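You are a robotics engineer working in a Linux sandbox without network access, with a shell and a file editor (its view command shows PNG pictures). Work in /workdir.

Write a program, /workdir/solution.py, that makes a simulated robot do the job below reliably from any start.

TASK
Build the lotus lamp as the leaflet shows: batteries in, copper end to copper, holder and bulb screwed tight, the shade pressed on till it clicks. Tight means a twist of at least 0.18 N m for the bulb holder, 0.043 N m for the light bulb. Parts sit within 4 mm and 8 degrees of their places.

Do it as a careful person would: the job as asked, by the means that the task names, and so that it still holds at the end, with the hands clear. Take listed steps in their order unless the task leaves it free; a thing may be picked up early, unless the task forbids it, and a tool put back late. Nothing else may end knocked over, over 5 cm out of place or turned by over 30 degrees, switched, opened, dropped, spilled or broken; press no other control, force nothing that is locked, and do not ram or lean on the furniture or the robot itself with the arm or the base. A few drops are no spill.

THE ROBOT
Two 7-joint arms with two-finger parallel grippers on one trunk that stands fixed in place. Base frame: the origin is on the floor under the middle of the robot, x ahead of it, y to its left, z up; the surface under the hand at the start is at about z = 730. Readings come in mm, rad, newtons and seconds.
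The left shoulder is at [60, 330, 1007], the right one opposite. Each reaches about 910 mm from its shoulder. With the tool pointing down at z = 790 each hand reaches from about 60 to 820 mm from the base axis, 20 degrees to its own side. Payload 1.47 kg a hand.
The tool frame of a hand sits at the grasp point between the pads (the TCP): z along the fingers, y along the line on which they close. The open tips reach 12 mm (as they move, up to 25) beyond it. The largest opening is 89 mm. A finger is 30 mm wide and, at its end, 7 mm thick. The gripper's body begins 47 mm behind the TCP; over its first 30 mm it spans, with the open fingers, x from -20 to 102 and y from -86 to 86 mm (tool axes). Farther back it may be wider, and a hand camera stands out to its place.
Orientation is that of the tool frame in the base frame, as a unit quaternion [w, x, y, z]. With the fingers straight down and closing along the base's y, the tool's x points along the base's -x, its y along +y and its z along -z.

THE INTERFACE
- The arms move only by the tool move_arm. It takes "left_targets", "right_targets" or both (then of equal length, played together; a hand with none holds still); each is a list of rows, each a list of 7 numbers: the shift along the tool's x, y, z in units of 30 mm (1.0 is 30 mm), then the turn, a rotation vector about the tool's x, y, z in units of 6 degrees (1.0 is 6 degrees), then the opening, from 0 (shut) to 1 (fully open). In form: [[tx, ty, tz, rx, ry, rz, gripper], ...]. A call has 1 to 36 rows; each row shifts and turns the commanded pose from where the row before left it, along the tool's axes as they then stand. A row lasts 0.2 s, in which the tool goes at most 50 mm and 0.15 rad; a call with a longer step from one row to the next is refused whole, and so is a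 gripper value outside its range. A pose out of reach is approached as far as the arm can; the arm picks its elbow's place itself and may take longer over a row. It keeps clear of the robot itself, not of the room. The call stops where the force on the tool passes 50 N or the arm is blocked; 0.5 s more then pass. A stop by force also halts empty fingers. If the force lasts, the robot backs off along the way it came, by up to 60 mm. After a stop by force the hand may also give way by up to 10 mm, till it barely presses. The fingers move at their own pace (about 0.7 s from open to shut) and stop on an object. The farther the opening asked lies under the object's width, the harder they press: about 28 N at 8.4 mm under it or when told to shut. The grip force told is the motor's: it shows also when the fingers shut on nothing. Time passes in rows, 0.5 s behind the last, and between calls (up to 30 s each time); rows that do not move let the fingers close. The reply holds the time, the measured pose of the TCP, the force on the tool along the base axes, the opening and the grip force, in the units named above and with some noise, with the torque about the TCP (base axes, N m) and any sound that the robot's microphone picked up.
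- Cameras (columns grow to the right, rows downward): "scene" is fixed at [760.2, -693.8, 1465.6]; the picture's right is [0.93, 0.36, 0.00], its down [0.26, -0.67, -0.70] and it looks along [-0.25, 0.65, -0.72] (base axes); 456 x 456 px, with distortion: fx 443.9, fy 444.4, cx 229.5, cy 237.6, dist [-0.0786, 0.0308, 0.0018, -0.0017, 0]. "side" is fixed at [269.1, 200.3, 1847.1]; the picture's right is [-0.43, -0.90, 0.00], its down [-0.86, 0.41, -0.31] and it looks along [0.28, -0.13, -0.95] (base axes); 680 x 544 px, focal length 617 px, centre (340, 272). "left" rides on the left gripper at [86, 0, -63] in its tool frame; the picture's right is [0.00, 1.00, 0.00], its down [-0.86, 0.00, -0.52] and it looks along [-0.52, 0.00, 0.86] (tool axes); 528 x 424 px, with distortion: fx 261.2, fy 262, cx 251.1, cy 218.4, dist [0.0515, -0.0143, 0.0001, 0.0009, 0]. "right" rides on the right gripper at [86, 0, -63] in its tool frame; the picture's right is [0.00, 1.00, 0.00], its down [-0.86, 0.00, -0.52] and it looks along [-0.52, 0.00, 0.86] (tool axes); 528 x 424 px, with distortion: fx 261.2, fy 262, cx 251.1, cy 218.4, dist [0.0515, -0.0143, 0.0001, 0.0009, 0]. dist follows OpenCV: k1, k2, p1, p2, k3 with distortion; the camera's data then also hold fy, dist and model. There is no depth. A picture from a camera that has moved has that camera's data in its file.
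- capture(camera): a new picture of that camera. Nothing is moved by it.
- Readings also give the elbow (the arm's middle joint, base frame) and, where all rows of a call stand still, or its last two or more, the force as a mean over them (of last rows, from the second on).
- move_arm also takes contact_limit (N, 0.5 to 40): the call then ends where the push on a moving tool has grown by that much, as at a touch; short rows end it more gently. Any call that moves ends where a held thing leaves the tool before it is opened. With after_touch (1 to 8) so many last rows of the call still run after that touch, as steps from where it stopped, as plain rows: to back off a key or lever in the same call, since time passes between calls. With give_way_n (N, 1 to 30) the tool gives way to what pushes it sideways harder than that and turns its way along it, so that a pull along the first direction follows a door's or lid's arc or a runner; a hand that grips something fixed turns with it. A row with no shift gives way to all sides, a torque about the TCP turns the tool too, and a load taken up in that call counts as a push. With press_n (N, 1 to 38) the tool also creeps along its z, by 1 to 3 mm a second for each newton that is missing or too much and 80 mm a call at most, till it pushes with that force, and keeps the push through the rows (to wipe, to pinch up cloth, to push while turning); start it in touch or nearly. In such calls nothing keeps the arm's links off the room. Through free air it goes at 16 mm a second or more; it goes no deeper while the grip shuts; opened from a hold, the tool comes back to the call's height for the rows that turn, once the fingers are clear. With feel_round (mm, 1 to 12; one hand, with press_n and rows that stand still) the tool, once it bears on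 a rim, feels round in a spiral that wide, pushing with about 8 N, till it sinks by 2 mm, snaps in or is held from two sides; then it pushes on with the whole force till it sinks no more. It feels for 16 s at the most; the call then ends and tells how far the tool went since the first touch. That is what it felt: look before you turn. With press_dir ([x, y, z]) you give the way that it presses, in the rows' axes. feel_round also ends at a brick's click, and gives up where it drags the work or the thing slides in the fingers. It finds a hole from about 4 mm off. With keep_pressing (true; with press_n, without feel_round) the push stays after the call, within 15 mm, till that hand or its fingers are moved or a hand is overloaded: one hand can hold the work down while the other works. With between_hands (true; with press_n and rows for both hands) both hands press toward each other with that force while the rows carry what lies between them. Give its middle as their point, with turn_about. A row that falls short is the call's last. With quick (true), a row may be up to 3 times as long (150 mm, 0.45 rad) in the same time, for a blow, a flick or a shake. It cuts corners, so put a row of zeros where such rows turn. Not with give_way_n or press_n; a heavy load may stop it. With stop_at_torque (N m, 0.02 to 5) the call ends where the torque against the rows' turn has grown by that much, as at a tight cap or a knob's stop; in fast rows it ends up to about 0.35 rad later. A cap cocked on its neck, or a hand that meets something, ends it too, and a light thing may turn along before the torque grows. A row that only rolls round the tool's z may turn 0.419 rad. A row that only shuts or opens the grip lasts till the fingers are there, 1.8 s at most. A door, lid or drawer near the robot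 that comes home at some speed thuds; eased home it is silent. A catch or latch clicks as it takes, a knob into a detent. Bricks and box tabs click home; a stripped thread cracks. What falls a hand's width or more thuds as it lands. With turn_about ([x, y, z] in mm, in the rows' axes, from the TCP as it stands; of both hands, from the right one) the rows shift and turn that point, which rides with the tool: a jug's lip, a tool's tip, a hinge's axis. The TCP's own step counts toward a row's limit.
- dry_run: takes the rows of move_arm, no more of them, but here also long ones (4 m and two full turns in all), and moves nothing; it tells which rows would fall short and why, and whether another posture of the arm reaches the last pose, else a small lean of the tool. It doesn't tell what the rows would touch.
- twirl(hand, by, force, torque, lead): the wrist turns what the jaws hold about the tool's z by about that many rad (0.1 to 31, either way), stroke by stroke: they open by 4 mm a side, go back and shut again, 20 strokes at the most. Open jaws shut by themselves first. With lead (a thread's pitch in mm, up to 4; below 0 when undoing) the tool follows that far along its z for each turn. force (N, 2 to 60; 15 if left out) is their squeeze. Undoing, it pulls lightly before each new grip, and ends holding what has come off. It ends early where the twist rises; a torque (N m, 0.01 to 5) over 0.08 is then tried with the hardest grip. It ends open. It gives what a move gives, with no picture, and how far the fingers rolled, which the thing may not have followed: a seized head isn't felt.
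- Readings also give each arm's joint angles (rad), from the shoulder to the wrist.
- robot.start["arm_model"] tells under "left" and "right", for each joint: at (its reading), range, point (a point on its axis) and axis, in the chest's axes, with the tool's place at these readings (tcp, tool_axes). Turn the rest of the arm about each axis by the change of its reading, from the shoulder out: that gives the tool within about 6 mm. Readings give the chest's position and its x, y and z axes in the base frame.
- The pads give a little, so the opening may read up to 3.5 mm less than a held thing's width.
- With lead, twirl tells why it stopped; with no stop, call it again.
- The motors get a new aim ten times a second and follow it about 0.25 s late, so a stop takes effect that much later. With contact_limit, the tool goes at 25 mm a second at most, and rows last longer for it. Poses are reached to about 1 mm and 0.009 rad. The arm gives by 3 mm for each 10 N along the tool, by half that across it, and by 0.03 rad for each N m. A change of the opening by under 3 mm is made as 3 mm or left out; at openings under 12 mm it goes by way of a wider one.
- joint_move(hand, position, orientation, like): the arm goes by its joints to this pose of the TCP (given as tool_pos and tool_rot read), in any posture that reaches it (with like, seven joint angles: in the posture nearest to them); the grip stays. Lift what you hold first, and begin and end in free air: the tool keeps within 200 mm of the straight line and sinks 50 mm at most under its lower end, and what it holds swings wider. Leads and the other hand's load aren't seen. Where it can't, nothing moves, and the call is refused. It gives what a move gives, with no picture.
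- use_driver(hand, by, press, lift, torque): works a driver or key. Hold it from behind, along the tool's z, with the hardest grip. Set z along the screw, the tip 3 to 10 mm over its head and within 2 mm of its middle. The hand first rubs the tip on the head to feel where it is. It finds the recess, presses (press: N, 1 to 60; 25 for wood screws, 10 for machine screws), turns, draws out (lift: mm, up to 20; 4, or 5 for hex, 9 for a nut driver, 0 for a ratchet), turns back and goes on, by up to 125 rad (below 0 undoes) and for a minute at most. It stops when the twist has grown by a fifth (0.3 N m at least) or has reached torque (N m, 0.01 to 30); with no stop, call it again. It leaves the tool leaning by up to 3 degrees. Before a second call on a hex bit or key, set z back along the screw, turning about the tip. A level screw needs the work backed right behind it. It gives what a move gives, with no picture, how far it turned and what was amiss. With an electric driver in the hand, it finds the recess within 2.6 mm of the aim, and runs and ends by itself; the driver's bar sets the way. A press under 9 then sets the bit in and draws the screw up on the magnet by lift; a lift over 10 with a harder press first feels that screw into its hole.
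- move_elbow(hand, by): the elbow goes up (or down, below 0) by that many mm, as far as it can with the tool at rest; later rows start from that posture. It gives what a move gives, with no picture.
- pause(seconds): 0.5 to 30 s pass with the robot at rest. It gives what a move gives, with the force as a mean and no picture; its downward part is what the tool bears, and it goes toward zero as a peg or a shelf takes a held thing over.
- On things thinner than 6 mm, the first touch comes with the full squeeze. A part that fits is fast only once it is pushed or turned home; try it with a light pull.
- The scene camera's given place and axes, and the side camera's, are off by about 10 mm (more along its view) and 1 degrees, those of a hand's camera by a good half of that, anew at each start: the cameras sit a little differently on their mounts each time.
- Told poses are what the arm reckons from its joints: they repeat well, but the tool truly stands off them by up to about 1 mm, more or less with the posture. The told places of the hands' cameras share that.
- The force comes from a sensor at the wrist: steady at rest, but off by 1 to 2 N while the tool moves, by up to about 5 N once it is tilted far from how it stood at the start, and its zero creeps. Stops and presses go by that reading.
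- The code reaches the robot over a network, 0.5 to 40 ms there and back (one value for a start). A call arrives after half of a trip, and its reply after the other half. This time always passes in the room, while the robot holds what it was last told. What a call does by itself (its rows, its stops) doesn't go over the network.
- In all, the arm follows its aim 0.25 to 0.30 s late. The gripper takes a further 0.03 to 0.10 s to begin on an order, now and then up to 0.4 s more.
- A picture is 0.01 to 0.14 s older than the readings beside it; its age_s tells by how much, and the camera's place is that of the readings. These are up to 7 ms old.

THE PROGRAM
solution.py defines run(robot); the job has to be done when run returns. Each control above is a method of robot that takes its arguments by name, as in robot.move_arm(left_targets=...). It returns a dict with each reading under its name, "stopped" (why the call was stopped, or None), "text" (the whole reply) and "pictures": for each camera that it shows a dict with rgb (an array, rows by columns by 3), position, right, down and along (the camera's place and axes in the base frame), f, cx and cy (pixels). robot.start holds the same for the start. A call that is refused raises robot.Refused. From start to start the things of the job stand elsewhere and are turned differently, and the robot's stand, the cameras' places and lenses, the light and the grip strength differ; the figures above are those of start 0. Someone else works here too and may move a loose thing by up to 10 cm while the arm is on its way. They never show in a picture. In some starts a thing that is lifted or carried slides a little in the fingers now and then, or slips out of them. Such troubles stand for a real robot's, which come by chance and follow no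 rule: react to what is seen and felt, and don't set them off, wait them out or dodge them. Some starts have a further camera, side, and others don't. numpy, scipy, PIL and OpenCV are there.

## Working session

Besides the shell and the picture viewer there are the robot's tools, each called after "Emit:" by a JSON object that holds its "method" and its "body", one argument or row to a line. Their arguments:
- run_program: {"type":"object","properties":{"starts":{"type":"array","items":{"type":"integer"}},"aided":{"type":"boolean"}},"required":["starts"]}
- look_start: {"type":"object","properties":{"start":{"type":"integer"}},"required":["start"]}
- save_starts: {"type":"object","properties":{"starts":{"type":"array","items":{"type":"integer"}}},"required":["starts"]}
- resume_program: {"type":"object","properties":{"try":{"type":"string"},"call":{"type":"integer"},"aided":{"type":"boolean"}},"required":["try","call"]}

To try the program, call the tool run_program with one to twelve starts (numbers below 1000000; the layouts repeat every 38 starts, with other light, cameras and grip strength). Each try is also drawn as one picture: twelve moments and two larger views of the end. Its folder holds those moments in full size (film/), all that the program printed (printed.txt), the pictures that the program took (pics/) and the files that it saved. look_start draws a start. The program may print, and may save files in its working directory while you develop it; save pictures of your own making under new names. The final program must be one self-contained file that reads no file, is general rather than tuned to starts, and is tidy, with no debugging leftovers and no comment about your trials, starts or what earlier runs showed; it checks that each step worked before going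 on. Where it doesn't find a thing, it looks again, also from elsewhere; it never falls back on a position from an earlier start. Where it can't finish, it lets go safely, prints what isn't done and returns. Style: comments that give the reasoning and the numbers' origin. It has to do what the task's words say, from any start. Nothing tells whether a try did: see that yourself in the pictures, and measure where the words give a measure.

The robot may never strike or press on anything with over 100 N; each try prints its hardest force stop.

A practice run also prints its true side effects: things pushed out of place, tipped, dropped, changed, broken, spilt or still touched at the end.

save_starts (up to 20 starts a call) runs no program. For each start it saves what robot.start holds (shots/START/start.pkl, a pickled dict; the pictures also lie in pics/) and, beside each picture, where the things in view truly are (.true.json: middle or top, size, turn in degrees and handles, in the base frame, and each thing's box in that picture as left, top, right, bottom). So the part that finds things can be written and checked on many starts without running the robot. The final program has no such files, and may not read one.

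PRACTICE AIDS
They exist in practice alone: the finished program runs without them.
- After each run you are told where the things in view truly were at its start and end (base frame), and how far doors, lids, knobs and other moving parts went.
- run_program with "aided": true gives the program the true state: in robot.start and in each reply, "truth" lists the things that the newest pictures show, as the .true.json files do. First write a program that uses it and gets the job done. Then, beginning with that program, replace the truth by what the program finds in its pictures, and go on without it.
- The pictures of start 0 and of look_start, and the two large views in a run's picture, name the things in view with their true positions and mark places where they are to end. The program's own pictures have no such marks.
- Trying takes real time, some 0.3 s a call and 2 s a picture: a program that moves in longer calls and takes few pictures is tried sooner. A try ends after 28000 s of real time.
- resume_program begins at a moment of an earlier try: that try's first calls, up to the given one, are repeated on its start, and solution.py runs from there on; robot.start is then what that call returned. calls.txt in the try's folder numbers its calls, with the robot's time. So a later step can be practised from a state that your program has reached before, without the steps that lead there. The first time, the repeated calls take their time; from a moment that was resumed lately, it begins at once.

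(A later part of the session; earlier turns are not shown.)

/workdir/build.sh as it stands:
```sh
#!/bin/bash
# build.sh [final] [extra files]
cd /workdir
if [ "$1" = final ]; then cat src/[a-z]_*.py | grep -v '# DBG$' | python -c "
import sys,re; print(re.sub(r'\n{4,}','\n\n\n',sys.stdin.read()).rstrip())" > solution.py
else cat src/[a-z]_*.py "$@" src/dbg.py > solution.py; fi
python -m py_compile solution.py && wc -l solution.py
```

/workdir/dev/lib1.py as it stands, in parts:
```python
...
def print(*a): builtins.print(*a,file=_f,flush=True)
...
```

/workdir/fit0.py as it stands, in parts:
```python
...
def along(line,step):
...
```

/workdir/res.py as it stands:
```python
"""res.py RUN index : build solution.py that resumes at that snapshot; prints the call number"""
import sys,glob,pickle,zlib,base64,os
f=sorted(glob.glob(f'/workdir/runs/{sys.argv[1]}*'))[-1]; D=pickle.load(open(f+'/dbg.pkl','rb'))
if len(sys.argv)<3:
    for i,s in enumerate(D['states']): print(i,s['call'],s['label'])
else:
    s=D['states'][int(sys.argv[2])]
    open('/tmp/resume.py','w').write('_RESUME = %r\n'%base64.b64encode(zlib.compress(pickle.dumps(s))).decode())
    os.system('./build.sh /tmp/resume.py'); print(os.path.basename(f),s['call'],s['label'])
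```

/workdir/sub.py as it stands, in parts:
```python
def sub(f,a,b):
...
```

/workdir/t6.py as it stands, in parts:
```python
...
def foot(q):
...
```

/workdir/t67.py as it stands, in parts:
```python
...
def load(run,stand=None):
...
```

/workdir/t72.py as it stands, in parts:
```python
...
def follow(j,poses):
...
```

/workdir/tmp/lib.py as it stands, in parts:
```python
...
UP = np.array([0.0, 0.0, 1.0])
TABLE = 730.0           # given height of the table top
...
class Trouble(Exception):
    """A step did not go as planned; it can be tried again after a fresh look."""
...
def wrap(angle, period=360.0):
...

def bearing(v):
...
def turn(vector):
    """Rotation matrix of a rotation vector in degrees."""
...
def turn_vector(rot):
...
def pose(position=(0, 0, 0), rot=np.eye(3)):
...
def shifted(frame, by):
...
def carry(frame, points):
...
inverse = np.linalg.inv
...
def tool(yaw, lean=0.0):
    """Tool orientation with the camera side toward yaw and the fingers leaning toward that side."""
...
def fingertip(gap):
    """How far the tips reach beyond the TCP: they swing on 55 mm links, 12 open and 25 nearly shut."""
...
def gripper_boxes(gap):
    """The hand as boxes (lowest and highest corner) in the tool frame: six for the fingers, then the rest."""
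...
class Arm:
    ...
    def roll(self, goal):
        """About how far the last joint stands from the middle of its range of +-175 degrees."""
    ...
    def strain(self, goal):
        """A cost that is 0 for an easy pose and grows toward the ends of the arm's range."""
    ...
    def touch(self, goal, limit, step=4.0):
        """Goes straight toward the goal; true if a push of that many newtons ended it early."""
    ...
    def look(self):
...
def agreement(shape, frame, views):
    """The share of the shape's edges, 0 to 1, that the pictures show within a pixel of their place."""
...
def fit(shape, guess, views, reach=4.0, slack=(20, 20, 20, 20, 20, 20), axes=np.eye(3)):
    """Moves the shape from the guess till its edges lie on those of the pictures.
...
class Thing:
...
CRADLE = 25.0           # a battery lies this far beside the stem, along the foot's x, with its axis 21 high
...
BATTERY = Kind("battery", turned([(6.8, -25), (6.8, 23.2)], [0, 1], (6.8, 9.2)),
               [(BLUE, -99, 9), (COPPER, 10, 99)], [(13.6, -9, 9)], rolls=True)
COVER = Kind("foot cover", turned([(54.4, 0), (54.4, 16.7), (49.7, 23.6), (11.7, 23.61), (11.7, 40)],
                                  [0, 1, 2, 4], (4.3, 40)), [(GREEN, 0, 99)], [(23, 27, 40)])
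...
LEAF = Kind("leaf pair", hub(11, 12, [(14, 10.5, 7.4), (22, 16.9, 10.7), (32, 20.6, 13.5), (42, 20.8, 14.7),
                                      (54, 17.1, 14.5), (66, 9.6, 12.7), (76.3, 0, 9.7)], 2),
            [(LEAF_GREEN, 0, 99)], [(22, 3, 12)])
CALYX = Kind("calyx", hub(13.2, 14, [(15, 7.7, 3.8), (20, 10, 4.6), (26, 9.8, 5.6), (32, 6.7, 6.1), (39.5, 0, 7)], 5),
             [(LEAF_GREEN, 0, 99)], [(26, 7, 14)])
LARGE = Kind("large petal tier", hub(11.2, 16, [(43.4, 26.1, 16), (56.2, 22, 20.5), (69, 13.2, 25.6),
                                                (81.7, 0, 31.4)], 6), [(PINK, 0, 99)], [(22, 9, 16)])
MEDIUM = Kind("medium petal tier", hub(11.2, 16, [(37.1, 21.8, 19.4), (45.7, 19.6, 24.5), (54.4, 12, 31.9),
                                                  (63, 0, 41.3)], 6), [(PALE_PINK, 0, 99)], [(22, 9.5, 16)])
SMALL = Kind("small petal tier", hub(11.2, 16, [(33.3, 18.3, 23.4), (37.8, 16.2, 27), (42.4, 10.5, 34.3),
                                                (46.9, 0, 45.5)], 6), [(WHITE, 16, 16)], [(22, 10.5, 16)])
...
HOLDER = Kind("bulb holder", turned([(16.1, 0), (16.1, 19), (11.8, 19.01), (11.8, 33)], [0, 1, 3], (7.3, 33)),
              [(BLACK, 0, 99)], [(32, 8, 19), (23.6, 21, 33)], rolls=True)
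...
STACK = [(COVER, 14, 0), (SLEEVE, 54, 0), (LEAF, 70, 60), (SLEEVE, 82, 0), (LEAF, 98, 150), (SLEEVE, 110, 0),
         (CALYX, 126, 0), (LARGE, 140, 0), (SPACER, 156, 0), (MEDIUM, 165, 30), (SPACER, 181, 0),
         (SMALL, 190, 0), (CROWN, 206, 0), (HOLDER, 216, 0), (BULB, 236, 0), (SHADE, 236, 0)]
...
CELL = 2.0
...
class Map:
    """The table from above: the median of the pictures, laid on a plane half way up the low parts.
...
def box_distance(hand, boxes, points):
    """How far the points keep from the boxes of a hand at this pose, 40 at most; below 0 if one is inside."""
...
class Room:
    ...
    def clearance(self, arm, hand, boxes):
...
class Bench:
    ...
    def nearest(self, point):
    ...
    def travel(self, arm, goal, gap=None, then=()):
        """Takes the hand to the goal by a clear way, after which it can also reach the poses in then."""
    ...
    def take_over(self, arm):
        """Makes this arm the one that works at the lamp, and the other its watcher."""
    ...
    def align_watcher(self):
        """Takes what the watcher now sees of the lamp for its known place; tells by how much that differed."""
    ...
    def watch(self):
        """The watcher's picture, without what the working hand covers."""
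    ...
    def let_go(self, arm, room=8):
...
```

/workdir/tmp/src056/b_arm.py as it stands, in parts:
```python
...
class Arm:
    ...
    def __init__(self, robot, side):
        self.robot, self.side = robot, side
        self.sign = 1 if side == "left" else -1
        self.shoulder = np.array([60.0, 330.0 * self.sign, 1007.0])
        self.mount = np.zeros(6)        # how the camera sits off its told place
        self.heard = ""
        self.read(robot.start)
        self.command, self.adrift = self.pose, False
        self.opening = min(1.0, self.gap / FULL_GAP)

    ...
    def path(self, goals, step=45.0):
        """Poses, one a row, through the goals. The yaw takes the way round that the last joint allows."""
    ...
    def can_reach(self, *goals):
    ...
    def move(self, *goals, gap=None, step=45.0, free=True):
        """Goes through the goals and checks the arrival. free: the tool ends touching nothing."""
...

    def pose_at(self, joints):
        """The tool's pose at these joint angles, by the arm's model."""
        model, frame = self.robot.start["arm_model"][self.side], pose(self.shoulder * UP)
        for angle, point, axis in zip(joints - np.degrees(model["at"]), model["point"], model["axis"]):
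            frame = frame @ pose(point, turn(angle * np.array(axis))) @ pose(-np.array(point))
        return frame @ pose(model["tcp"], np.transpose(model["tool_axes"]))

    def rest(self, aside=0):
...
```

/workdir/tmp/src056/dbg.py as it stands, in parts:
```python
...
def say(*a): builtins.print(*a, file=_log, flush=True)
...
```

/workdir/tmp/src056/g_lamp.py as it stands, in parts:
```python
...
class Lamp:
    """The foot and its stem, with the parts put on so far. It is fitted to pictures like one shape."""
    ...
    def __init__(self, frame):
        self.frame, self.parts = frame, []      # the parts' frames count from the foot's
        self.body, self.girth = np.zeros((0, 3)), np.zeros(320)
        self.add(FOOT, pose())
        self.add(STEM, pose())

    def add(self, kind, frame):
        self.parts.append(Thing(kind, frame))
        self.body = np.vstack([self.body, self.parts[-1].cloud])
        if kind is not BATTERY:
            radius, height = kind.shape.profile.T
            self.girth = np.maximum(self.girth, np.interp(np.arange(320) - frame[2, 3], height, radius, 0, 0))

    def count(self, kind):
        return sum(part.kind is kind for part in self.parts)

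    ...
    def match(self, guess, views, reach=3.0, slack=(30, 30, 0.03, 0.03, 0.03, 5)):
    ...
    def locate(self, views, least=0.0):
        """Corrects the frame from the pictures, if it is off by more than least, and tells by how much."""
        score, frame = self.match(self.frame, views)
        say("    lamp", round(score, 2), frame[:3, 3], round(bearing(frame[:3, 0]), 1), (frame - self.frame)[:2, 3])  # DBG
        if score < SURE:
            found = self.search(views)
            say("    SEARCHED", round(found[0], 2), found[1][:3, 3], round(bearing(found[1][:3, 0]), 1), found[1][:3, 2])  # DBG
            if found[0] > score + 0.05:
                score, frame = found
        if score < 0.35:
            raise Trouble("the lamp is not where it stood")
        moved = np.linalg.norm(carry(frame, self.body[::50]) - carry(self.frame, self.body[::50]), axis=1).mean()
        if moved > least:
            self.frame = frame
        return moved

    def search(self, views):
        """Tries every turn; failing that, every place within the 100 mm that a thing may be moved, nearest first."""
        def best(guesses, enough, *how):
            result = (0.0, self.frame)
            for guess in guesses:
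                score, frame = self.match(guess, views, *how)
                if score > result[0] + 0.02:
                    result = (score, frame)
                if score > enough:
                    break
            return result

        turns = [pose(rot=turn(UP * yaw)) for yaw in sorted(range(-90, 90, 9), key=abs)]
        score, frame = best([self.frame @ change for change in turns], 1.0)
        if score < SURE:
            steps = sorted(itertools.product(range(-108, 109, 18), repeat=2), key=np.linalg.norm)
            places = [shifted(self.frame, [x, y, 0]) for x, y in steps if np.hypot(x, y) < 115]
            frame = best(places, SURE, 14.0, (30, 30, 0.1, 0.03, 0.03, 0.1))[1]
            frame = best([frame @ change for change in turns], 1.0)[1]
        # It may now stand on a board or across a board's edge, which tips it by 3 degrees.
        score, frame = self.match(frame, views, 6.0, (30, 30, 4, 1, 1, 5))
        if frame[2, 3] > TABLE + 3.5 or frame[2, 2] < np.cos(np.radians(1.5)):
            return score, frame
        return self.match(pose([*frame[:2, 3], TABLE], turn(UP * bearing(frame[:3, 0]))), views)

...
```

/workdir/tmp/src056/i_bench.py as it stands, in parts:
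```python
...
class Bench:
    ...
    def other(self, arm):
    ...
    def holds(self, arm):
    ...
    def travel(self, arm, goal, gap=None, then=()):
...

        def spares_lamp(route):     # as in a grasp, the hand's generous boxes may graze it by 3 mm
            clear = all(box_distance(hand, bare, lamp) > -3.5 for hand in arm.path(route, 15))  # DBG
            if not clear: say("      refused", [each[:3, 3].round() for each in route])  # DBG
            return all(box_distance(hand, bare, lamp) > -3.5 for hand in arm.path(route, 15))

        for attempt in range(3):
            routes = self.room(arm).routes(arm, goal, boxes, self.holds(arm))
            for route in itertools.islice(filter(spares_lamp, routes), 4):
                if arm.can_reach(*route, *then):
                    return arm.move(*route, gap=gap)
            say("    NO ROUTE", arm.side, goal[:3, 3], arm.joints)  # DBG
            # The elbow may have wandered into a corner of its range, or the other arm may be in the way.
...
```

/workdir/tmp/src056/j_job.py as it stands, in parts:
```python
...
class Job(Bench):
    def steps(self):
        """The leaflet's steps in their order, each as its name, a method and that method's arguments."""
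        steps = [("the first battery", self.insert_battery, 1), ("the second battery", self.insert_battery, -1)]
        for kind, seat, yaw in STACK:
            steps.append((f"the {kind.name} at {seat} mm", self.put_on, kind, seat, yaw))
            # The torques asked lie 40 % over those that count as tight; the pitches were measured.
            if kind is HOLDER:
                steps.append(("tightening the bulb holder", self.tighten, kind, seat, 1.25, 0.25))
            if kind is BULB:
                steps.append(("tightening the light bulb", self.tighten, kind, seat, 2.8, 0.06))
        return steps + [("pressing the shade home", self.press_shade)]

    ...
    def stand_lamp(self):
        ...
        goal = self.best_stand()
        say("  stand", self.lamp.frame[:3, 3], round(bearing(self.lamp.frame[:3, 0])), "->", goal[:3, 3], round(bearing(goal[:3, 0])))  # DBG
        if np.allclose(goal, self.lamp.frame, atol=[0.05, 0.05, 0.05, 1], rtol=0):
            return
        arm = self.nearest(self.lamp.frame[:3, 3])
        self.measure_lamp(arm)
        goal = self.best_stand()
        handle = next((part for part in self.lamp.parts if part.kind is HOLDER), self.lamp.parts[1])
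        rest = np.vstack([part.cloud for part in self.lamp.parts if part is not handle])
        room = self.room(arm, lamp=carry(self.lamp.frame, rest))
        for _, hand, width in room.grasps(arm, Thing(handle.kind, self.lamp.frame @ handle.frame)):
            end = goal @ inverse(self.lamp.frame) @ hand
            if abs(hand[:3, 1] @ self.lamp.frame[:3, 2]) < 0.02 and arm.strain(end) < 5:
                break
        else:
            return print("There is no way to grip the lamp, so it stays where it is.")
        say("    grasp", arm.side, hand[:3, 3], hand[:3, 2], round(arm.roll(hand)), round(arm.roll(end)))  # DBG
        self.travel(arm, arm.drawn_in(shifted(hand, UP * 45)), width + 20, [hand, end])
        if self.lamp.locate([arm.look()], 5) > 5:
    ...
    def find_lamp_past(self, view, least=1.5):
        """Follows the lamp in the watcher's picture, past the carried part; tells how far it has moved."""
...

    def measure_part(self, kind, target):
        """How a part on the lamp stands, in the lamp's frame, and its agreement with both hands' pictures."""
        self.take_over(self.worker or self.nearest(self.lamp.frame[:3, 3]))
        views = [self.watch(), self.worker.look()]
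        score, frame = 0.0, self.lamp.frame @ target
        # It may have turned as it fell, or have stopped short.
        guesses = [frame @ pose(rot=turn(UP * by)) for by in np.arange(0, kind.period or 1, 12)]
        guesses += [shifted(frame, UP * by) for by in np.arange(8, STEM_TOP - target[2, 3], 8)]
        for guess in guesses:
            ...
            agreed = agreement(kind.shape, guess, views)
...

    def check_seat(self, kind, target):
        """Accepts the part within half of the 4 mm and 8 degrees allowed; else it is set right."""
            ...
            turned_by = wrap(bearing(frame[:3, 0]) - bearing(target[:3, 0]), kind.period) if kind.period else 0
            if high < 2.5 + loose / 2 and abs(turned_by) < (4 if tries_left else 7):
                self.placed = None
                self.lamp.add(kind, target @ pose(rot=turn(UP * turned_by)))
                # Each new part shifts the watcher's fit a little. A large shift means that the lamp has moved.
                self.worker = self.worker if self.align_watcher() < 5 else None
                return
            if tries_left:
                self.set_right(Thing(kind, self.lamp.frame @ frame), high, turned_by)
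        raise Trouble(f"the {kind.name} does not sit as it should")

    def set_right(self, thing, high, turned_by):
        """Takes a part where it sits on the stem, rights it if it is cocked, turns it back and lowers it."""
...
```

```bash
cd /workdir && for f in tmp/exp1.py tmp/exp2.py tmp/exp3.py; do echo "#### $f"; tail -45 $f | cut -c1-200; done; head -3 tmp/lib.py; wc -l tmp/lib.py; ls tmp/*mounts*; grep -n "^def run" tmp/lib.py
```

```text
#### tmp/exp1.py
import numpy as np
from scipy.spatial.transform import Rotation
def run(robot):
    s = robot.start
    w,x,y,z = s['left_tool_rot']; R = Rotation.from_quat([x,y,z,w]).as_matrix()
    print(s['left_tool_pos'], s['left_wrist_force'], s['left_finger_gap'], R.round(2))
    def go(by, gap, n=3):
        t = (R.T @ np.array(by, float) / 30).tolist()
        r = robot.move_arm(left_targets=[t + [0,0,0,gap/88.8]] + [[0]*6+[gap/88.8]]*(n-1))
        print(by, gap, r['left_tool_pos'], r['left_wrist_force'], r['left_wrist_torque'], r['left_finger_gap'], r['left_finger_force'], r['stopped'])
        return r
    go([0,0,0], 0)
    robot.capture(camera='left')
    go([0,0,0], 18.5)
    robot.capture(camera='left')
    go([0,0,0], 18.5)
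    go([0,0,0], 22)
    robot.capture(camera='left')
    go([0,0,0], 25)
#### tmp/exp2.py
import numpy as np
from scipy.spatial.transform import Rotation
def run(robot):
    s = robot.start
    w,x,y,z = s['left_tool_rot']; R = Rotation.from_quat([x,y,z,w]).as_matrix()
    print(s['left_tool_pos'], s['left_wrist_force'], s['left_finger_gap'])
    def go(by, gap, n=3):
        t = (R.T @ np.array(by, float) / 30).tolist()
        r = robot.move_arm(left_targets=[t + [0,0,0,gap/88.8]] + [[0]*6+[gap/88.8]]*(n-1))
        print(by, gap, r['left_tool_pos'], r['left_wrist_force'], r['left_wrist_torque'], r['left_finger_gap'], r['left_finger_force'], r['stopped'])
        return r
    go([0,0,0.7], 0)
    go([0,0,0.7], 0)
    go([0,0,0.6], 0)
    go([0,0,0], 18.5)
    go([0,0,0], 18.5)
    go([0,0,18], 18.5)
#### tmp/exp3.py

def say(*a): print(*a)
def run(robot):
    np.set_printoptions(precision=1, suppress=True, linewidth=200)
    arm = Arm(robot, 'right'); lamp = np.array([534.4, 76.4, 730])
    arm.move(arm.pose)
    for y, z, lean in ((170, 260, -30), (160, 225, -35), (150, 200, -35), (140, 170, -40), (120, 200, -35)):
        arm.move(pose(lamp + [0, -y, z], tool(-90, lean)))
        arm.look(); print(arm.joints, arm.elbow)
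import itertools

import cv2
2060 tmp/lib.py
tmp/056_start271_mounts.pkl
tmp/056_start272_mounts.pkl
tmp/056_start274_mounts.pkl
tmp/056_start280_mounts.pkl
2031:def run(robot):
```

```bash
cd /workdir && cat runs/062_start271/printed.txt | tail -20; ls runs/062_start271 runs/062_start271/pics | head -30; python res.py 053_start268 | tail -22; python res.py 050_start244 | tail -22
```

```text
[[531.6, 77.4, 907.2], [0.068, 0.929, -0.262, 0.251], [1.1, 0.9, 0.7], [0.14, -0.03, 0.05], 20.7]
runs/062_start271:
calls.txt
film
film.png
printed.txt
solution.py
0 56 the first battery
1 97 the second battery
2 138 the foot cover at 14 mm
3 177 the stem sleeve at 54 mm
4 219 the leaf pair at 70 mm
5 272 the stem sleeve at 82 mm
6 316 the leaf pair at 98 mm
7 356 the stem sleeve at 110 mm
8 386 the calyx at 126 mm
9 436 the large petal tier at 140 mm
10 477 the spacer at 156 mm
11 506 the medium petal tier at 165 mm
12 535 the spacer at 181 mm
13 564 the small petal tier at 190 mm
14 609 the stamen crown at 206 mm
15 638 the bulb holder at 216 mm
16 675 tightening the bulb holder
17 684 the light bulb at 236 mm
18 712 tightening the light bulb
19 721 the shade at 236 mm
20 750 pressing the shade home
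0 56 the first battery
1 103 the second battery
2 144 the foot cover at 14 mm
3 183 the stem sleeve at 54 mm
4 212 the leaf pair at 70 mm
5 256 the stem sleeve at 82 mm
6 287 the leaf pair at 98 mm
7 330 the stem sleeve at 110 mm
8 359 the calyx at 126 mm
9 399 the large petal tier at 140 mm
10 440 the spacer at 156 mm
11 469 the medium petal tier at 165 mm
12 500 the spacer at 181 mm
13 529 the small petal tier at 190 mm
14 560 the stamen crown at 206 mm
15 590 the bulb holder at 216 mm
16 627 tightening the bulb holder
17 636 the light bulb at 236 mm
18 674 tightening the light bulb
19 689 the shade at 236 mm
20 718 pressing the shade homels: cannot access 'runs/062_start271/pics': No such file or directory
```

```bash
cd /workdir && grep -H -B1 SEARCHED runs/0[3-5]*/log.txt | cut -c1-170 | tail -70
```

```text
runs/040_start224/log.txt-    lamp 0.04 [485.75  82.59 730.  ] -125.7 [-0.66  4.43]
runs/040_start224/log.txt:    SEARCHED 0.84 [583.7   70.07 730.  ] -126.5 [-0.  0.  1.]
--
runs/040_start225/log.txt-    lamp 0.55 [531.18  43.18 729.99] 63.1 [-0.04  0.01]
runs/040_start225/log.txt:    SEARCHED 0.55 [531.16  43.1  730.  ] 63.1 [-0.  0.  1.]
--
runs/050_start231/log.txt-    lamp 0.09 [568.2   61.95 730.  ] -5.9 [ 0.75 -1.98]
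runs/050_start231/log.txt:    SEARCHED 0.8 [589.68  18.42 730.  ] -7.8 [ 0. -0.  1.]
--
runs/050_start231/log.txt-    lamp 0.17 [590.56  19.87 730.  ] -9.3 [0.88 1.45]
runs/050_start231/log.txt:    SEARCHED 0.81 [607.44 -18.13 730.  ] -8.1 [0. 0. 1.]
--
runs/050_start234/log.txt-    lamp 0.31 [511.81 112.28 730.  ] 50.4 [2.8  1.41]
runs/050_start234/log.txt:    SEARCHED 0.85 [519.15 109.14 730.  ] 43.6 [-0.  0.  1.]
--
runs/050_start240/log.txt-    lamp 0.55 [429.2  134.09 730.  ] -117.6 [ 0.4  -1.21]
runs/050_start240/log.txt:    SEARCHED 0.54 [428.99 134.01 730.  ] -117.6 [0. 0. 1.]
--
runs/050_start240/log.txt-    lamp 0.55 [428.95 135.55 729.99] -117.1 [0.17 0.3 ]
runs/050_start240/log.txt:    SEARCHED 0.54 [428.9  135.08 730.  ] -116.7 [0. 0. 1.]
--
runs/050_start240/log.txt-    lamp 0.55 [428.57 135.5  729.99] -116.9 [-0.21  0.24]
runs/050_start240/log.txt:    SEARCHED 0.55 [428.46 134.7  730.  ] -116.2 [-0.  0.  1.]
--
runs/050_start240/log.txt-    lamp 0.55 [428.91 135.78 729.99] -117.1 [0.14 0.53]
runs/050_start240/log.txt:    SEARCHED 0.55 [429.03 135.79 730.  ] -117.0 [-0.  0.  1.]
--
runs/050_start240/log.txt-    lamp 0.55 [428.64 134.98 729.99] -117.6 [-0.14 -0.27]
runs/050_start240/log.txt:    SEARCHED 0.55 [428.82 135.06 730.  ] -117.4 [-0.  0.  1.]
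--
runs/050_start240/log.txt-    lamp 0.56 [428.55 136.   729.99] -118.0 [-0.22  0.75]
runs/050_start240/log.txt:    SEARCHED 0.57 [428.59 137.2  734.  ] -117.1 [0.   0.02 1.  ]
--
runs/051_start228/log.txt-    lamp 0.32 [434.7   78.09 730.  ] 48.6 [ 0.32 -0.67]
runs/051_start228/log.txt:    SEARCHED 0.38 [433.64  78.4  730.  ] 105.3 [-0.  0.  1.]
runs/051_start228/log.txt-    lamp 0.37 [433.71  78.16 730.  ] 105.5 [ 0.07 -0.24]
runs/051_start228/log.txt:    SEARCHED 0.37 [433.72  78.07 730.  ] 105.6 [-0.  0.  1.]
--
runs/051_start228/log.txt-    lamp 0.5 [433.68  77.72 730.  ] 105.9 [-0.03 -0.45]
runs/051_start228/log.txt:    SEARCHED 0.52 [433.72  77.59 730.  ] 166.2 [0. 0. 1.]
--
runs/051_start228/log.txt-    lamp 0.49 [433.74  77.97 730.  ] 105.9 [ 0.03 -0.19]
runs/051_start228/log.txt:    SEARCHED 0.49 [433.73  77.97 730.  ] 106.0 [0. 0. 1.]
--
runs/051_start228/log.txt-    lamp 0.49 [433.43  78.17 730.  ] 106.1 [-0.27  0.  ]
runs/051_start228/log.txt:    SEARCHED 0.49 [433.41  78.18 730.  ] 106.1 [ 0. -0.  1.]
--
runs/051_start228/log.txt-    lamp 0.48 [432.98  78.   730.  ] 104.4 [-0.73 -0.16]
runs/051_start228/log.txt:    SEARCHED 0.56 [433.07  78.14 730.  ] 157.0 [ 0. -0.  1.]
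--
runs/051_start228/log.txt-    lamp 0.54 [433.05  77.98 730.  ] 157.5 [-0.01 -0.16]
runs/051_start228/log.txt:    SEARCHED 0.55 [433.08  78.01 730.  ] 157.4 [ 0. -0.  1.]
--
runs/051_start228/log.txt-    lamp 0.56 [433.15  78.11 730.  ] 157.0 [ 0.08 -0.04]
runs/051_start228/log.txt:    SEARCHED 0.56 [433.15  78.1  730.  ] 157.1 [ 0. -0.  1.]
--
runs/051_start228/log.txt-    lamp 0.53 [432.81  78.26 730.  ] 157.1 [-0.26  0.12]
runs/051_start228/log.txt:    SEARCHED 0.53 [432.82  78.28 730.  ] 157.1 [0. 0. 1.]
--
runs/053_start251/log.txt-    lamp 0.42 [615.54 134.92 730.  ] 68.1 [-0.46  0.92]
runs/053_start251/log.txt:    SEARCHED 0.69 [615.54 134.93 730.  ] 83.2 [0. 0. 1.]
--
runs/053_start262/log.txt-    lamp 0.24 [484.14  79.49 730.  ] -125.2 [0.17 1.38]
runs/053_start262/log.txt:    SEARCHED 0.66 [498.34  85.12 730.  ] -125.2 [-0.  0.  1.]
--
runs/053_start263/log.txt-    lamp 0.48 [531.48  43.18 729.99] 62.9 [-0.09  0.18]
runs/053_start263/log.txt:    SEARCHED 0.48 [531.49  43.18 730.  ] 62.9 [-0.  0.  1.]
--
runs/053_start264/log.txt-    lamp 0.54 [431.82  91.81 730.01] 57.9 [ 0.5  -0.32]
runs/053_start264/log.txt:    SEARCHED 0.76 [431.89  91.64 730.  ] 68.2 [0. 0. 1.]
```

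```bash
cd /workdir && for f in runs/05[03]*/log.txt runs/040*/log.txt; do echo -n "$(basename $(dirname $f)): "; awk '/^== the foot cover/{on=1} /^== tightening the bulb holder/{on=0} on&&/^==/{printf "|"} on&&/^    lamp /{s=$0; sub(/^[^]]*\] /,"",s); split(s,a," "); if(a[1]!=p){printf "%s ",a[1]; p=a[1]}} END{print ""}' $f | cut -c1-260; done
```

```text
050_start228: |50.8 50.3 50.8 |||51.1 50.4 |50.9 50.8 |50.7 50.6 |50.9 50.5 |50.8 51.0 |50.8 |50.9 50.7 |51.2 |51.1 |50.9 ||||||||50.5 50.7 50.9 
050_start231: |55.1 54.1 55.1 |||55.9 55.7 |56.0 56.5 |55.4 55.5 |55.4 |55.7 |55.6 55.5 |55.6 55.2 |55.5 55.3 |55.4 55.3 |55.5 55.4 |55.5 55.7 55.5 
050_start234: |64.5 64.7 64.5 |||64.4 64.7 |65.3 65.0 |64.6 64.8 64.7 |64.8 64.5 64.3 |64.4 64.5 |64.6 65.2 |65.4 65.1 |65.3 |65.1 65.3 ||65.0 65.4 65.5 
050_start239: |57.8 56.7 57.8 ||57.7 57.8 ||58.8 58.5 |59.1 59.3 |58.2 58.3 |58.1 57.8 |58.3 58.1 |60.8 60.9 |61.0 60.6 |61.1 61.0 |||61.7 61.2 
050_start240: |-117.6 -116.5 -117.6 |-117.7 |-117.5 |-117.6 |-118.4 -117.8 -118.3 |-118.4 -117.1 -117.4 |-117.6 -117.2 |-118.0 -117.9 |-117.8 -118.1 |-117.8 |-117.9 |-117.8 -117.9 |-117.8 -117.9 |-117.8 -118.0 |-117.4 |-118.3 -117.6 -117.1 -116.9 
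050_start241: |-120.8 -122.0 -120.8 |-120.7 |-120.8 |-120.5 |-120.9 -121.0 |-121.1 |-120.9 -120.6 -120.9 |-120.7 -120.8 |-120.9 -120.8 |-120.9 ||-121.3 -120.7 -120.9 -121.2 |-120.8 |-120.9 -121.1 |-121.0 -120.9 
050_start242: |66.8 65.7 66.8 |||67.6 66.7 |67.2 66.9 |67.3 |67.2 67.7 68.1 ||67.2 67.5 67.9 |67.3 67.4 |67.3 67.2 |67.4 |67.6 |67.4 67.5 |67.8 67.6 67.4 
050_start243: |-121.7 -121.9 -121.7 |||-121.3 -121.7 |-121.3 -121.2 |-121.4 -121.3 |-121.6 -121.9 |-121.8 -122.3 |-122.1 |-122.0 |-121.9 |-122.0 -121.9 |-122.0 -121.0 |-121.2 -120.9 -120.6 
050_start244: |53.8 52.7 53.8 |||53.9 53.4 |54.3 54.4 |53.5 53.1 |52.4 |52.7 |52.8 52.7 |52.8 52.6 |52.8 52.7 |52.8 52.6 |52.7 |53.0 52.8 53.0 
050_start245: |-124.4 -124.2 -124.4 |||-124.5 -125.0 |-124.4 -124.5 |-124.3 |-124.4 -124.7 -123.3 |-123.5 |-124.2 -124.3 |-124.2 |-124.0 -124.1 |-124.0 |-124.1 |-123.9 -123.7 -123.5 
050_start246: |58.9 |||59.4 58.9 |59.5 |58.8 |58.7 58.5 58.3 |58.6 |58.7 58.9 |58.8 ||||58.7 58.8 
050_start247: |-120.6 -121.2 -120.6 ||||-120.7 -120.3 -120.4 -120.2 -119.6 |-120.0 -120.1 |-120.2 -120.4 |-120.5 -120.4 |-120.1 |-120.3 |-120.4 -120.5 |-120.3 -120.4 |-120.5 -120.7 |-120.0 -120.1 |-120.4 -120.2 
053_start248: |-56.6 -56.9 -56.6 |-56.7 |-56.6 |-55.8 -55.6 |-55.8 -55.7 |-56.1 -56.4 |-56.6 -56.7 |-56.6 -56.7 |-56.5 |-56.4 -56.3 |-56.4 |-56.5 -56.4 |-56.5 -56.8 |-56.3 -56.4 -56.1 
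053_start251: |64.7 64.4 64.7 |||64.9 65.0 |64.9 64.7 |64.6 |64.9 64.8 64.7 |64.8 65.6 |65.2 65.4 |65.3 65.4 |65.3 |65.6 65.4 ||65.5 
053_start258: |56.1 55.9 56.1 |||56.4 56.0 |56.3 56.6 |56.3 56.1 |56.2 55.5 |55.9 56.6 |56.3 56.5 |56.3 |56.6 56.5 |56.4 56.3 ||56.8 56.3 56.5 
053_start260: |-120.5 -121.6 -120.5 |||-120.3 -120.4 |-120.5 -120.8 |-120.4 -120.6 |-120.7 -120.9 |-120.8 |-120.9 ||-120.6 -120.7 |-120.5 -120.7 |-120.6 -120.5 |-120.7 -120.3 -120.4 
053_start261: |61.1 59.9 61.1 |||60.7 |61.1 61.0 |60.8 |61.1 61.0 |61.8 |61.2 62.5 |62.0 62.1 |61.9 |61.8 62.0 |61.8 |61.5 61.4 
053_start262: |-125.2 -126.0 -125.2 ||||-126.8 -126.4 -126.9 |-126.8 -126.4 |-126.3 |-126.9 -126.7 -126.8 |-126.6 -126.7 |-126.9 |-127.0 -127.5 |-127.2 ||-127.3 |-126.9 -127.1 
053_start263: |63.4 61.9 63.4 |||64.0 63.4 |63.8 |63.9 63.7 |62.9 63.1 62.7 |63.2 63.4 |62.9 63.5 |63.0 62.8 |63.1 63.2 |63.1 ||62.6 62.7 62.9 62.7 63.4 63.6 |63.1 62.8 62.5 
053_start264: |57.6 |||57.9 57.3 |57.7 |57.6 57.4 |57.6 57.5 |57.9 57.8 |58.0 58.1 |58.0 57.6 |57.7 |57.8 |57.7 |57.5 57.9 
053_start265: |-59.5 -59.6 -59.5 |||-59.4 -59.3 |-59.2 -59.9 |-59.2 -59.3 |-59.5 -59.6 |-59.3 -59.5 |-59.3 -59.2 |-59.5 -59.7 |-59.3 |-59.5 -59.4 |-59.2 -59.4 |-59.5 -59.3 -58.8 
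053_start266: |51.6 50.8 51.6 |||51.1 |51.9 51.8 |51.5 51.6 |52.0 51.4 |51.7 51.8 |52.0 51.9 ||52.2 52.0 |52.1 51.8 |52.0 51.9 |51.7 51.3 51.4 
053_start267: |60.1 59.9 60.1 |||60.7 60.2 |60.5 60.8 |60.2 60.3 |60.2 |60.4 60.3 |60.4 60.5 |60.4 |60.6 60.5 |60.6 60.5 |60.4 |60.3 
053_start268: |63.6 62.9 63.6 |63.5 |63.6 |63.7 63.8 63.3 |62.9 64.1 |64.0 64.4 |64.1 63.4 64.1 |64.3 65.1 |64.4 64.5 |64.4 64.8 |64.6 64.7 |64.5 64.9 |64.7 65.1 |64.1 64.8 
040_start196: |59.4 58.6 59.4 |||59.5 59.0 |59.1 |59.2 58.8 |58.9 59.0 58.9 |59.2 59.1 ||59.0 |59.2 |59.1 |59.2 59.3 |58.8 59.3 
040_start201: |54.7 54.2 54.7 ||||55.1 54.8 |55.0 54.9 55.3 55.1 |55.3 |54.8 ||55.0 55.1 |54.1 |53.6 54.0 |54.4 |54.5 |54.3 |53.8 53.9 53.8 
040_start217: |51.7 51.9 51.7 ||||51.5 51.6 |51.9 51.8 |52.0 51.2 |51.7 52.2 |51.7 51.9 |51.8 51.6 |51.7 51.8 |51.9 |51.7 |51.8 51.7 52.1 
040_start219: |-127.4 -128.0 -127.4 |||-127.9 -128.6 |-128.4 -127.9 |-127.8 -127.7 |-128.1 -127.9 -127.2 |-127.0 -127.2 |-127.7 -127.6 |-127.8 -127.6 |-127.5 -127.7 |-127.6 |-127.7 -127.6 |-128.2 -128.0 -127.5 
040_start220: |55.4 54.8 55.4 |||55.9 55.5 |55.9 56.0 |55.7 |55.8 56.1 |56.0 56.3 |56.0 |56.1 56.0 |56.2 56.1 |||55.7 55.6 55.8 
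040_start221: |57.0 55.8 57.0 ||56.9 57.0 |56.5 |56.9 57.4 |56.5 56.2 |56.7 56.8 56.3 |56.6 56.9 |56.6 56.5 |56.7 57.4 |57.3 57.2 |57.0 57.6 |57.5 |56.9 57.1 57.2 
040_start222: |-123.0 ||||-122.8 -123.7 |-123.0 -122.8 |-123.2 -123.4 |-123.3 -123.1 -123.2 |-122.8 |-123.0 |-122.8 |||-122.7 -122.0 |-122.1 -122.0 -122.2 
040_start223: |57.1 |56.8 57.1 |||56.9 56.6 |56.9 ||56.8 57.0 57.1 |57.3 57.1 |57.2 57.4 |57.5 |57.4 57.5 |57.4 58.0 |57.9 57.7 ||58.0 |57.5 58.1 57.6 
040_start224: |-126.1 -126.4 -126.1 |||-125.7 -126.5 |-126.7 -126.6 |-126.5 -126.4 |-126.3 -127.7 |-127.2 -127.4 |-126.6 |-126.8 -126.9 |-126.7 -126.8 |-126.6 -126.9 |-126.8 -127.0 |-126.9 |-126.7 -126.5 -129.6 -130.0 -129.9 
040_start225: |63.5 62.9 63.5 |||64.1 63.3 |63.6 63.8 |63.6 63.8 |63.5 |63.7 63.6 63.5 63.6 |63.7 |63.6 |63.7 |63.4 |63.6 63.5 |63.7 63.6 |63.2 63.1 
040_start226: |61.3 60.4 61.3 ||61.2 61.3 |62.0 61.4 |62.0 61.6 |61.2 61.3 |61.5 61.7 61.6 |61.7 62.2 |61.9 62.0 |61.9 62.0 |61.7 61.9 |61.7 61.9 |61.8 62.2 |61.6 62.1 
040_start227: |-50.1 -49.5 -50.1 |||-50.4 -50.6 |-50.4 |-50.2 |-50.1 -50.2 |-50.0 -50.2 |-50.1 |-49.0 -49.4 |-49.5 -49.4 |-49.5 |-49.6 -49.5 |-48.7 -50.0 -50.1 
```

```bash
cd /workdir && cp -r src tmp/src_before_nudge && cat > /tmp/e1.py <<'EOF'
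import sys; sys.path.insert(0,'/workdir')
from sub import sub
sub('src/b_arm.py', '''    def pose_at(self, joints):
        """The tool's pose at these joint angles, by the arm's model."""
        model, frame = self.robot.start["arm_model"][self.side], pose(self.shoulder * UP)
        for angle, point, axis in zip(joints - np.degrees(model["at"]), model["point"], model["axis"]):
            frame = frame @ pose(point, turn(angle * np.array(axis))) @ pose(-np.array(point))
        return frame @ pose(model["tcp"], np.transpose(model["tool_axes"]))
''', '''    def linkage(self, joints):
        """The tool's pose at these joint angles, and the place and axis of each joint, by the arm's model."""
        model, frame, places, axes = self.model, pose(self.shoulder * UP), [], []
        for angle, point, axis in zip(joints - np.degrees(model["at"]), np.array(model["point"]), model["axis"]):
            places.append(carry(frame, point))
            axes.append(frame[:3, :3] @ axis)
            frame = frame @ pose(point, turn(angle * np.array(axis))) @ pose(-point)
        return frame @ pose(model["tcp"], np.transpose(model["tool_axes"])), np.array(places), np.array(axes)

    def pose_at(self, joints):
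        return self.linkage(joints)[0]

    def sweep(self, goals):
        """The forearm's middle line at each row to the goals. The robot turns its joints as little as it can."""
        joints, lines = self.joints, []
        for goal in [self.command] + self.path(goals):
            for _ in range(4):
                at, places, axes = self.linkage(joints)
                slopes = np.c_[np.cross(axes, at[:3, 3] - places), axes].T
                miss = np.r_[(goal - at)[:3, 3], np.radians(turn_vector(goal[:3, :3] @ at[:3, :3].T))]
                change = np.clip(np.linalg.pinv(slopes) @ miss, -0.3, 0.3)
                joints = np.clip(joints + np.degrees(change), *np.degrees(self.model["range"]).T)
            lines.append(np.linspace(places[3], places[4], 12))
        self.foreseen = joints  # DBG
        return np.array(lines)
''')
sub('src/b_arm.py', '''        self.robot, self.side = robot, side
''', '''        self.robot, self.side, self.model = robot, side, robot.start["arm_model"][side]
''')
sub('src/i_bench.py', '''        def spares_lamp(route):     # as in a grasp, the hand's generous boxes may graze it by 3 mm
            clear = all(box_distance(hand, bare, lamp) > -3.5 for hand in arm.path(route, 15))  # DBG
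            if not clear: say("      refused", [each[:3, 3].round() for each in route])  # DBG
            return all(box_distance(hand, bare, lamp) > -3.5 for hand in arm.path(route, 15))

        for attempt in range(3):
            routes = self.room(arm).routes(arm, goal, boxes, self.holds(arm))
            for route in itertools.islice(filter(spares_lamp, routes), 4):
                if arm.can_reach(*route, *then):
                    return arm.move(*route, gap=gap)
''', '''        def spares_lamp(route, margin):
            """As in a grasp, the hand's generous boxes may graze it by 3 mm. The forearm keeps the margin."""
            spaces = [np.linalg.norm(lamp[::9, None] - line, axis=2).min() for line in arm.sweep([*route, *then])]
            if min(spaces) < 75: say("      forearm", round(spaces[0]), round(min(spaces)), round(spaces[-1]), arm.joints.round(), arm.foreseen.round())  # DBG
            clear = all(box_distance(hand, bare, lamp) > -3.5 for hand in arm.path(route, 15))  # DBG
            if not clear: say("      refused", [each[:3, 3].round() for each in route])  # DBG
            return (min(spaces) > min(margin, spaces[0] - 3)
                    and all(box_distance(hand, bare, lamp) > -3.5 for hand in arm.path(route, 15)))

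        # The forearm reaches 55 mm from its middle line.
        for attempt, margin in enumerate((75, 58, 55)):
            routes = self.room(arm).routes(arm, goal, boxes, self.holds(arm))
            for route in itertools.islice((route for route in routes if spares_lamp(route, margin)), 4):
                if arm.can_reach(*route, *then):
                    return checked(arm, route, gap)  # DBG
                    return arm.move(*route, gap=gap)
''')
sub('src/g_lamp.py', '''        self.body, self.girth = np.zeros((0, 3)), np.zeros(320)
''', '''        self.stand = frame[:3, 3]               # where it stood when its turn was last measured
        self.girth = np.zeros(320)
''')
sub('src/g_lamp.py', '''        self.body = np.vstack([self.body, self.parts[-1].cloud])
        if kind''', '''        self.reshape()
        if kind''')
sub('src/g_lamp.py', '''    def count(self, kind):
''', '''    def reshape(self):
        self.body = np.vstack([part.cloud for part in self.parts])

    def without(self, part):
        """The lamp's cloud, but for one part."""
        return carry(self.frame, np.vstack([other.cloud for other in self.parts if other is not part]))

    def count(self, kind):
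''')
sub('src/g_lamp.py', '''        moved = np.linalg.norm(carry(frame, self.body[::50]) - carry(self.frame, self.body[::50]), axis=1).mean()
        if moved > least:
            self.frame = frame
''', '''        # Once the cover is on, only leaves and petals show the foot's turn, and they turn far more easily.
        in_place = self.count(COVER) and np.linalg.norm(frame[:3, 3] - self.stand) < 6
        if in_place:
            frame = pose(frame[:3, 3], self.frame[:3, :3])
        moved = np.linalg.norm(carry(frame, self.body[::50]) - carry(self.frame, self.body[::50]), axis=1).mean()
        if moved > least:
            self.frame, self.stand = frame, self.stand if in_place else frame[:3, 3]
''')
sub('src/j_job.py', '''        rest = np.vstack([part.cloud for part in self.lamp.parts if part is not handle])
        room = self.room(arm, lamp=carry(self.lamp.frame, rest))
''', '''        room = self.room(arm, lamp=self.lamp.without(handle))
''')
EOF
python /tmp/e1.py && cat >> src/dbg.py <<'EOF'
def checked(arm, route, gap):
    before = arm.joints; lines = arm.sweep(route); want = arm.foreseen
    arm.move(*route, gap=gap)
    miss = np.linalg.norm(arm.linkage(arm.joints)[1][3] - lines[-1, 0])
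    if miss > 25: say("      ELBOW MISS", round(miss), before.round(), want.round(), arm.joints.round())
EOF
python - <<'EOF'
import pickle,numpy as np
s=pickle.load(open('/workdir/shots/0/start.pkl','rb')); np.set_printoptions(precision=1,suppress=True)
for side in ('left','right'):
    m=s['arm_model'][side]; print(np.degrees(m['range'])); print(np.array(m['point']))
print(pickle.load(open('/workdir/tmp/056_start271_mounts.pkl','rb')))
EOF
```

```text
[[-175.  175.]
 [-116.  118.]
 [-175.  175.]
 [  -3.  181.]
 [-175.  175.]
 [ -95.  178.]
 [-175.  175.]]
[[ 60.  330.    0. ]
 [ 60.  330.    0. ]
 [ 66.8 463.1 261. ]
 [114.6 443.3 269.8]
 [419.9 272.2 240.3]
 [419.9 272.2 240.3]
 [482.5 228.7 143.5]]
[[-175.  175.]
 [-116.  118.]
 [-175.  175.]
 [  -3.  181.]
 [-175.  175.]
 [ -95.  178.]
 [-175.  175.]]
[[  60.  -330.     0. ]
 [  60.  -330.     0. ]
 [  26.7 -492.5  241.5]
 [  69.1 -469.8  262.6]
 [ 351.4 -266.3  309.6]
 [ 351.4 -266.3  309.6]
 [ 408.8 -216.6  212.6]]
[array([-0.4,  3.5, 13.8, -0. ,  0.1, -0.3]), array([-5.4,  4.6,  8.7, -0.1, -0.4, -0. ])]
```

```bash
cd /workdir && cat > /tmp/e2.py <<'EOF'
import sys; sys.path.insert(0,'/workdir')
from sub import sub
sub('src/j_job.py', '''        for kind, seat, yaw in STACK:
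            steps.append((f"the {kind.name} at {seat} mm", self.put_on, kind, seat, yaw))
''', '''        for kind, seat, yaw in STACK:
            if kind is LARGE:       # it covers these
                steps.append(("checking the leaves' turn", self.trim, LEAF, CALYX))
            if kind is HOLDER:      # it clamps these
                steps.append(("checking the petals' turn", self.trim, LARGE, MEDIUM, SMALL))
            steps.append((f"the {kind.name} at {seat} mm", self.put_on, kind, seat, yaw))
''')
sub('src/j_job.py', '''    def measure_part(self, kind, target):
        """How a part on the lamp stands, in the lamp's frame, and its agreement with both hands' pictures."""
        self.take_over(self.worker or self.nearest(self.lamp.frame[:3, 3]))
        views = [self.watch(), self.worker.look()]
        score, frame = 0.0, self.lamp.frame @ target
''', '''    def both_views(self):
        self.take_over(self.worker or self.nearest(self.lamp.frame[:3, 3]))
        return [self.watch(), self.worker.look()]

    def measure_part(self, kind, target):
        """How a part on the lamp stands, in the lamp's frame, and its agreement with both hands' pictures."""
        views = self.both_views()
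        score, frame = 0.0, self.lamp.frame @ target
''')
sub('src/j_job.py', '''            if high < 2.5 + loose / 2 and abs(turned_by) < (4 if tries_left else 7):
                self.placed = None
                self.lamp.add(kind, target @ pose(rot=turn(UP * turned_by)))
''', '''            seated, part = high < 2.5 + loose / 2, Thing(kind, target @ pose(rot=turn(UP * turned_by)))
            if seated and abs(turned_by) < (3.5 if tries_left else 7):
                self.placed = None
                self.lamp.add(kind, part.frame)
''')
sub('src/j_job.py', '''            if tries_left:
                self.set_right(Thing(kind, self.lamp.frame @ frame), high, turned_by)
        raise Trouble(f"the {kind.name} does not sit as it should")
''', '''            if tries_left and not (seated and self.nudge(part, turned_by)):
                self.set_right(Thing(kind, self.lamp.frame @ frame), high, turned_by)
        raise Trouble(f"the {kind.name} does not sit as it should")

    def trim(self, *kinds):
        """Work on later parts may have turned these. The lowest is nudged back first, as it takes the others along."""
        parts = [part for part in self.lamp.parts if part.kind in kinds]
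        yaws = [yaw for kind, _, yaw in STACK if kind in kinds]
        for tries_left in range(6, -1, -1):
            views, turned = self.both_views(), []
            self.find_lamp_past(views[0], 3)
            for part, yaw in zip(parts, yaws):
                self.lamp.follow(part, views)
                turned.append((part, wrap(bearing(part.frame[:3, 0]) - yaw + 90, part.kind.period)))
            say("    TRIM", np.array([by for _, by in turned]))  # DBG
            turned = [(part, by) for part, by in turned if abs(by) > (3.5 if tries_left > 2 else 6)]
            if not turned:
                return
            if tries_left and not self.nudge(*turned[0]):
                self.take_over(self.other(self.worker))
        print(f"The {turned[0][0].kind.name} stays turned by {turned[0][1]:.0f} degrees.")

    def nudge(self, part, turned_by):
        """Turns a part back with open fingers round a petal's tip, so nothing is pressed; false if none is in reach."""
        arm, room = self.worker, self.room(self.worker, lamp=self.lamp.without(part))
        (radius, half, height), by = part.kind.shape.petal[-2], -np.clip(turned_by, -30, 30)
        gap = 2 * (half + 5)
        # A flat petal meets a finger's edge; a steep one, the finger's end.
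        contact = np.array([0, 0, fingertip(gap)] if part.kind is SMALL else [-15, 0, fingertip(gap) - 8])
        boxes, options = gripper_boxes(gap + 6), []
        for spin, lean in itertools.product(np.arange(0, 360, part.kind.period), (-10, 0, 10, 20)):
            petal = self.lamp.frame @ part.frame @ pose(rot=turn(UP * spin))
            astride = pose([radius, 0, height], tool(0, lean)) @ pose(-contact)
            hands = [petal @ astride, petal @ pose(rot=turn(UP * by)) @ shifted(astride, [0, 5 * np.sign(by), 0])]
            lift = self.lamp.frame[2, 3] + self.lamp.top + 40 - hands[0][2, 3]
            hands += [shifted(hand, UP * up) for up in np.linspace(0, lift, 9)[1:] for hand in hands]
            options.append((max(arm.strain(hand) for hand in hands) + abs(lean) / 5 + abs(arm.roll(hands[0])) / 30, hands))
        for cost, hands in sorted(options, key=lambda option: option[0]):
            if cost < 30 and min(room.clearance(arm, hand, boxes) for hand in hands) > 3:
                break
        else:
            return False
        say("    NUDGE", part.kind.name, round(turned_by, 1), round(cost), hands[0][:3, 3], hands[0][:3, 2], round(arm.roll(hands[0])))  # DBG
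        self.travel(arm, hands[-2], gap, hands[:2])
        if self.find_lamp_past(self.watch()) < 2:
            arm.move(shifted(hands[0], UP * 25))
            if arm.touch(hands[0], 3):
                raise Trouble(f"the fingers met the {part.kind.name}")
            arm.touch(hands[1], 4, 1.5)
            say("    nudged", arm.stopped, arm.force)  # DBG
            self.let_go(arm, 6)
            arm.move(shifted(arm.command, UP * lift), step=25)
        return True
''')
sub('src/g_lamp.py', '''    def search(self, views):
''', '''    def follow(self, part, views):
        """Corrects a part's turn about the stem from the pictures, if they show it."""
        best, found = 0.3, part.frame
        for by in sorted(np.arange(-24, 25, 8), key=abs):
            guess = self.frame @ part.frame @ pose(rot=turn(UP * by))
            frame = fit(part.kind.shape, guess, views, 4.0, (1, 1, 2, 1, 1, 10))
            score = agreement(part.kind.shape, frame, views)
            if score > best + 0.04:
                best, found = score, inverse(self.frame) @ frame
        say("      follow", part.kind.name, round(best, 2), (found - part.frame)[:3, 3])  # DBG
        part.frame = pose(part.frame[:3, 3], turn(UP * bearing(found[:3, 0])))
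        self.reshape()

    def search(self, views):
''')
EOF
python /tmp/e2.py && cat > tmp/exp4.py <<'EOF'


def fake_job(robot, mounts, foot, upto, worker):
    job = Job(robot)
    for arm, mount in zip(job.arms, mounts): arm.mount = np.array(mount)
    job.lamp = Lamp(pose([*foot[:2], TABLE], turn(UP * (foot[2] - 90))))
    for side in (1, -1): job.lamp.add(BATTERY, pose([0, side * CRADLE, 21], turn([0, 90 * side, 0])))
    for k, seat, yaw in STACK:
        if k is upto: break
        job.lamp.add(k, pose(UP * seat, turn(UP * (yaw - 90))))
    job.leaflet = np.array([[1200., 0, 800]])
    m = job.map = Map.__new__(Map)
    x, y = np.meshgrid(np.arange(180, 960, CELL), np.arange(-640, 820, CELL), indexing="ij"); m.grid = np.dstack([x, y, np.full(x.shape, TABLE + 15)])
    m.boards = np.zeros(x.shape, bool); m.table = ~m.boards
    job.worker = job.arms[worker]
    return job, pose(UP * seat, turn(UP * (yaw - 90)))


def run(robot):
    job, target = fake_job(robot, [[-0.4, 3.5, 13.8, 0, 0.1, -0.3], [-5.4, 4.6, 8.7, -0.1, -0.4, 0]], (534.4, 76.4, -23), LARGE, 0)
    arm = job.worker
    view = arm.look(); job.lamp.frame[:2, 3] = job.lamp.match(job.lamp.frame, [view])[1][:2, 3]
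    say(job.lamp.frame[:3, 3]); job.align_watcher()
    job.check_seat(LARGE, target)
EOF
./build.sh tmp/exp4.py
```

```text
2278 solution.py
```

Emit:
{"method": "resume_program", "body": {
  "try": "056_start271",
  "call": 413
}}

```text
start 271: the program ran to its end; ended at 658 s after 15 calls; force stops 0; side effects: none; picture: runs/063_start271/film.png
truly, at the start (base frame, mm): lamp foot middle [616.0, 97.0, 844.0], turned 47.0 degrees; battery middle [531.0, -78.0, 743.0], turned -88.0 degrees; battery middle [533.0, -143.0, 743.0], turned -88.0 degrees; foot cover middle [777.0, -367.0, 754.0], turned -159.0 degrees; stem sleeve middle [657.0, -21.0, 738.0], turned 179.0 degrees; leaf pair middle [800.0, -158.0, 743.0], turned 38.0 degrees; stem sleeve middle [602.0, -67.0, 744.0], turned -114.0 degrees; leaf pair middle [630.0, -233.0, 743.0], turned -83.0 degrees; stem sleeve middle [570.0, -208.0, 744.0], turned -89.0 degrees; calyx middle [581.0, 378.0, 743.0], turned -180.0 degrees; large petal tier middle [754.0, 453.0, 752.0], turned 4.0 degrees; spacer middle [722.0, 349.0, 740.0], turned 34.0 degrees; medium petal tier middle [787.0, 249.0, 757.0], turned 70.0 degrees; spacer middle [648.0, 258.0, 740.0], turned 108.0 degrees; small petal tier middle [535.0, 537.0, 758.0], turned -67.0 degrees; stamen crown middle [551.0, 280.0, 741.0], turned -58.0 degrees
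truly, at the end (base frame, mm): lamp foot middle [534.0, 76.0, 844.0], turned -23.0 degrees; foot cover middle [535.0, 76.0, 764.0], turned -133.0 degrees; stem sleeve middle [534.0, 77.0, 792.0], turned 25.0 degrees; leaf pair middle [535.0, 76.0, 835.0], turned 126.0 degrees; stem sleeve middle [535.0, 76.0, 820.0], turned 70.0 degrees; leaf pair middle [535.0, 77.0, 807.0], turned 37.0 degrees; calyx middle [535.0, 80.0, 862.0], turned 84.0 degrees; large petal tier middle [534.0, 77.0, 885.0], turned -86.0 degrees; spacer middle [722.0, 349.0, 740.0], turned 34.0 degrees; medium petal tier middle [787.0, 249.0, 757.0], turned 70.0 degrees; spacer middle [648.0, 258.0, 740.0], turned 108.0 degrees; small petal tier middle [535.0, 537.0, 758.0], turned -67.0 degrees; stamen crown middle [551.0, 280.0, 741.0], turned -58.0 degrees; bulb holder middle [480.0, -318.0, 751.0], turned -80.0 degrees; light bulb middle [491.0, -266.0, 747.0], turned -70.0 degrees; bud shade middle [605.0, -351.0, 758.0], turned -17.0 degrees
```

```bash
cd /workdir && cat runs/063*/log.txt | cut -c1-200
```

```text
[534.08  76.35 730.  ]
    skew [ 1.23  0.48 -1.5 ]
    SEAT large petal tier 0.86 [-0.14 -0.12 -0.9 ] [-0.02  0.04 -8.38]
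    NUDGE large petal tier -8.4 0 [605.79  32.61 911.77] [ 0.  0. -1.] -3
    lamp 0.71 [534.15  76.3  730.  ] -113.6 [ 0.07 -0.06]
    nudged  [-0.2 -0.8  0.3]
    SEAT large petal tier 0.87 [-0.13 -0.37 -0.25] [ 0.14 -0.01 -2.96]
    skew [ 1.07  0.59 -1.44]
end 658 s, call 15, real 37
```

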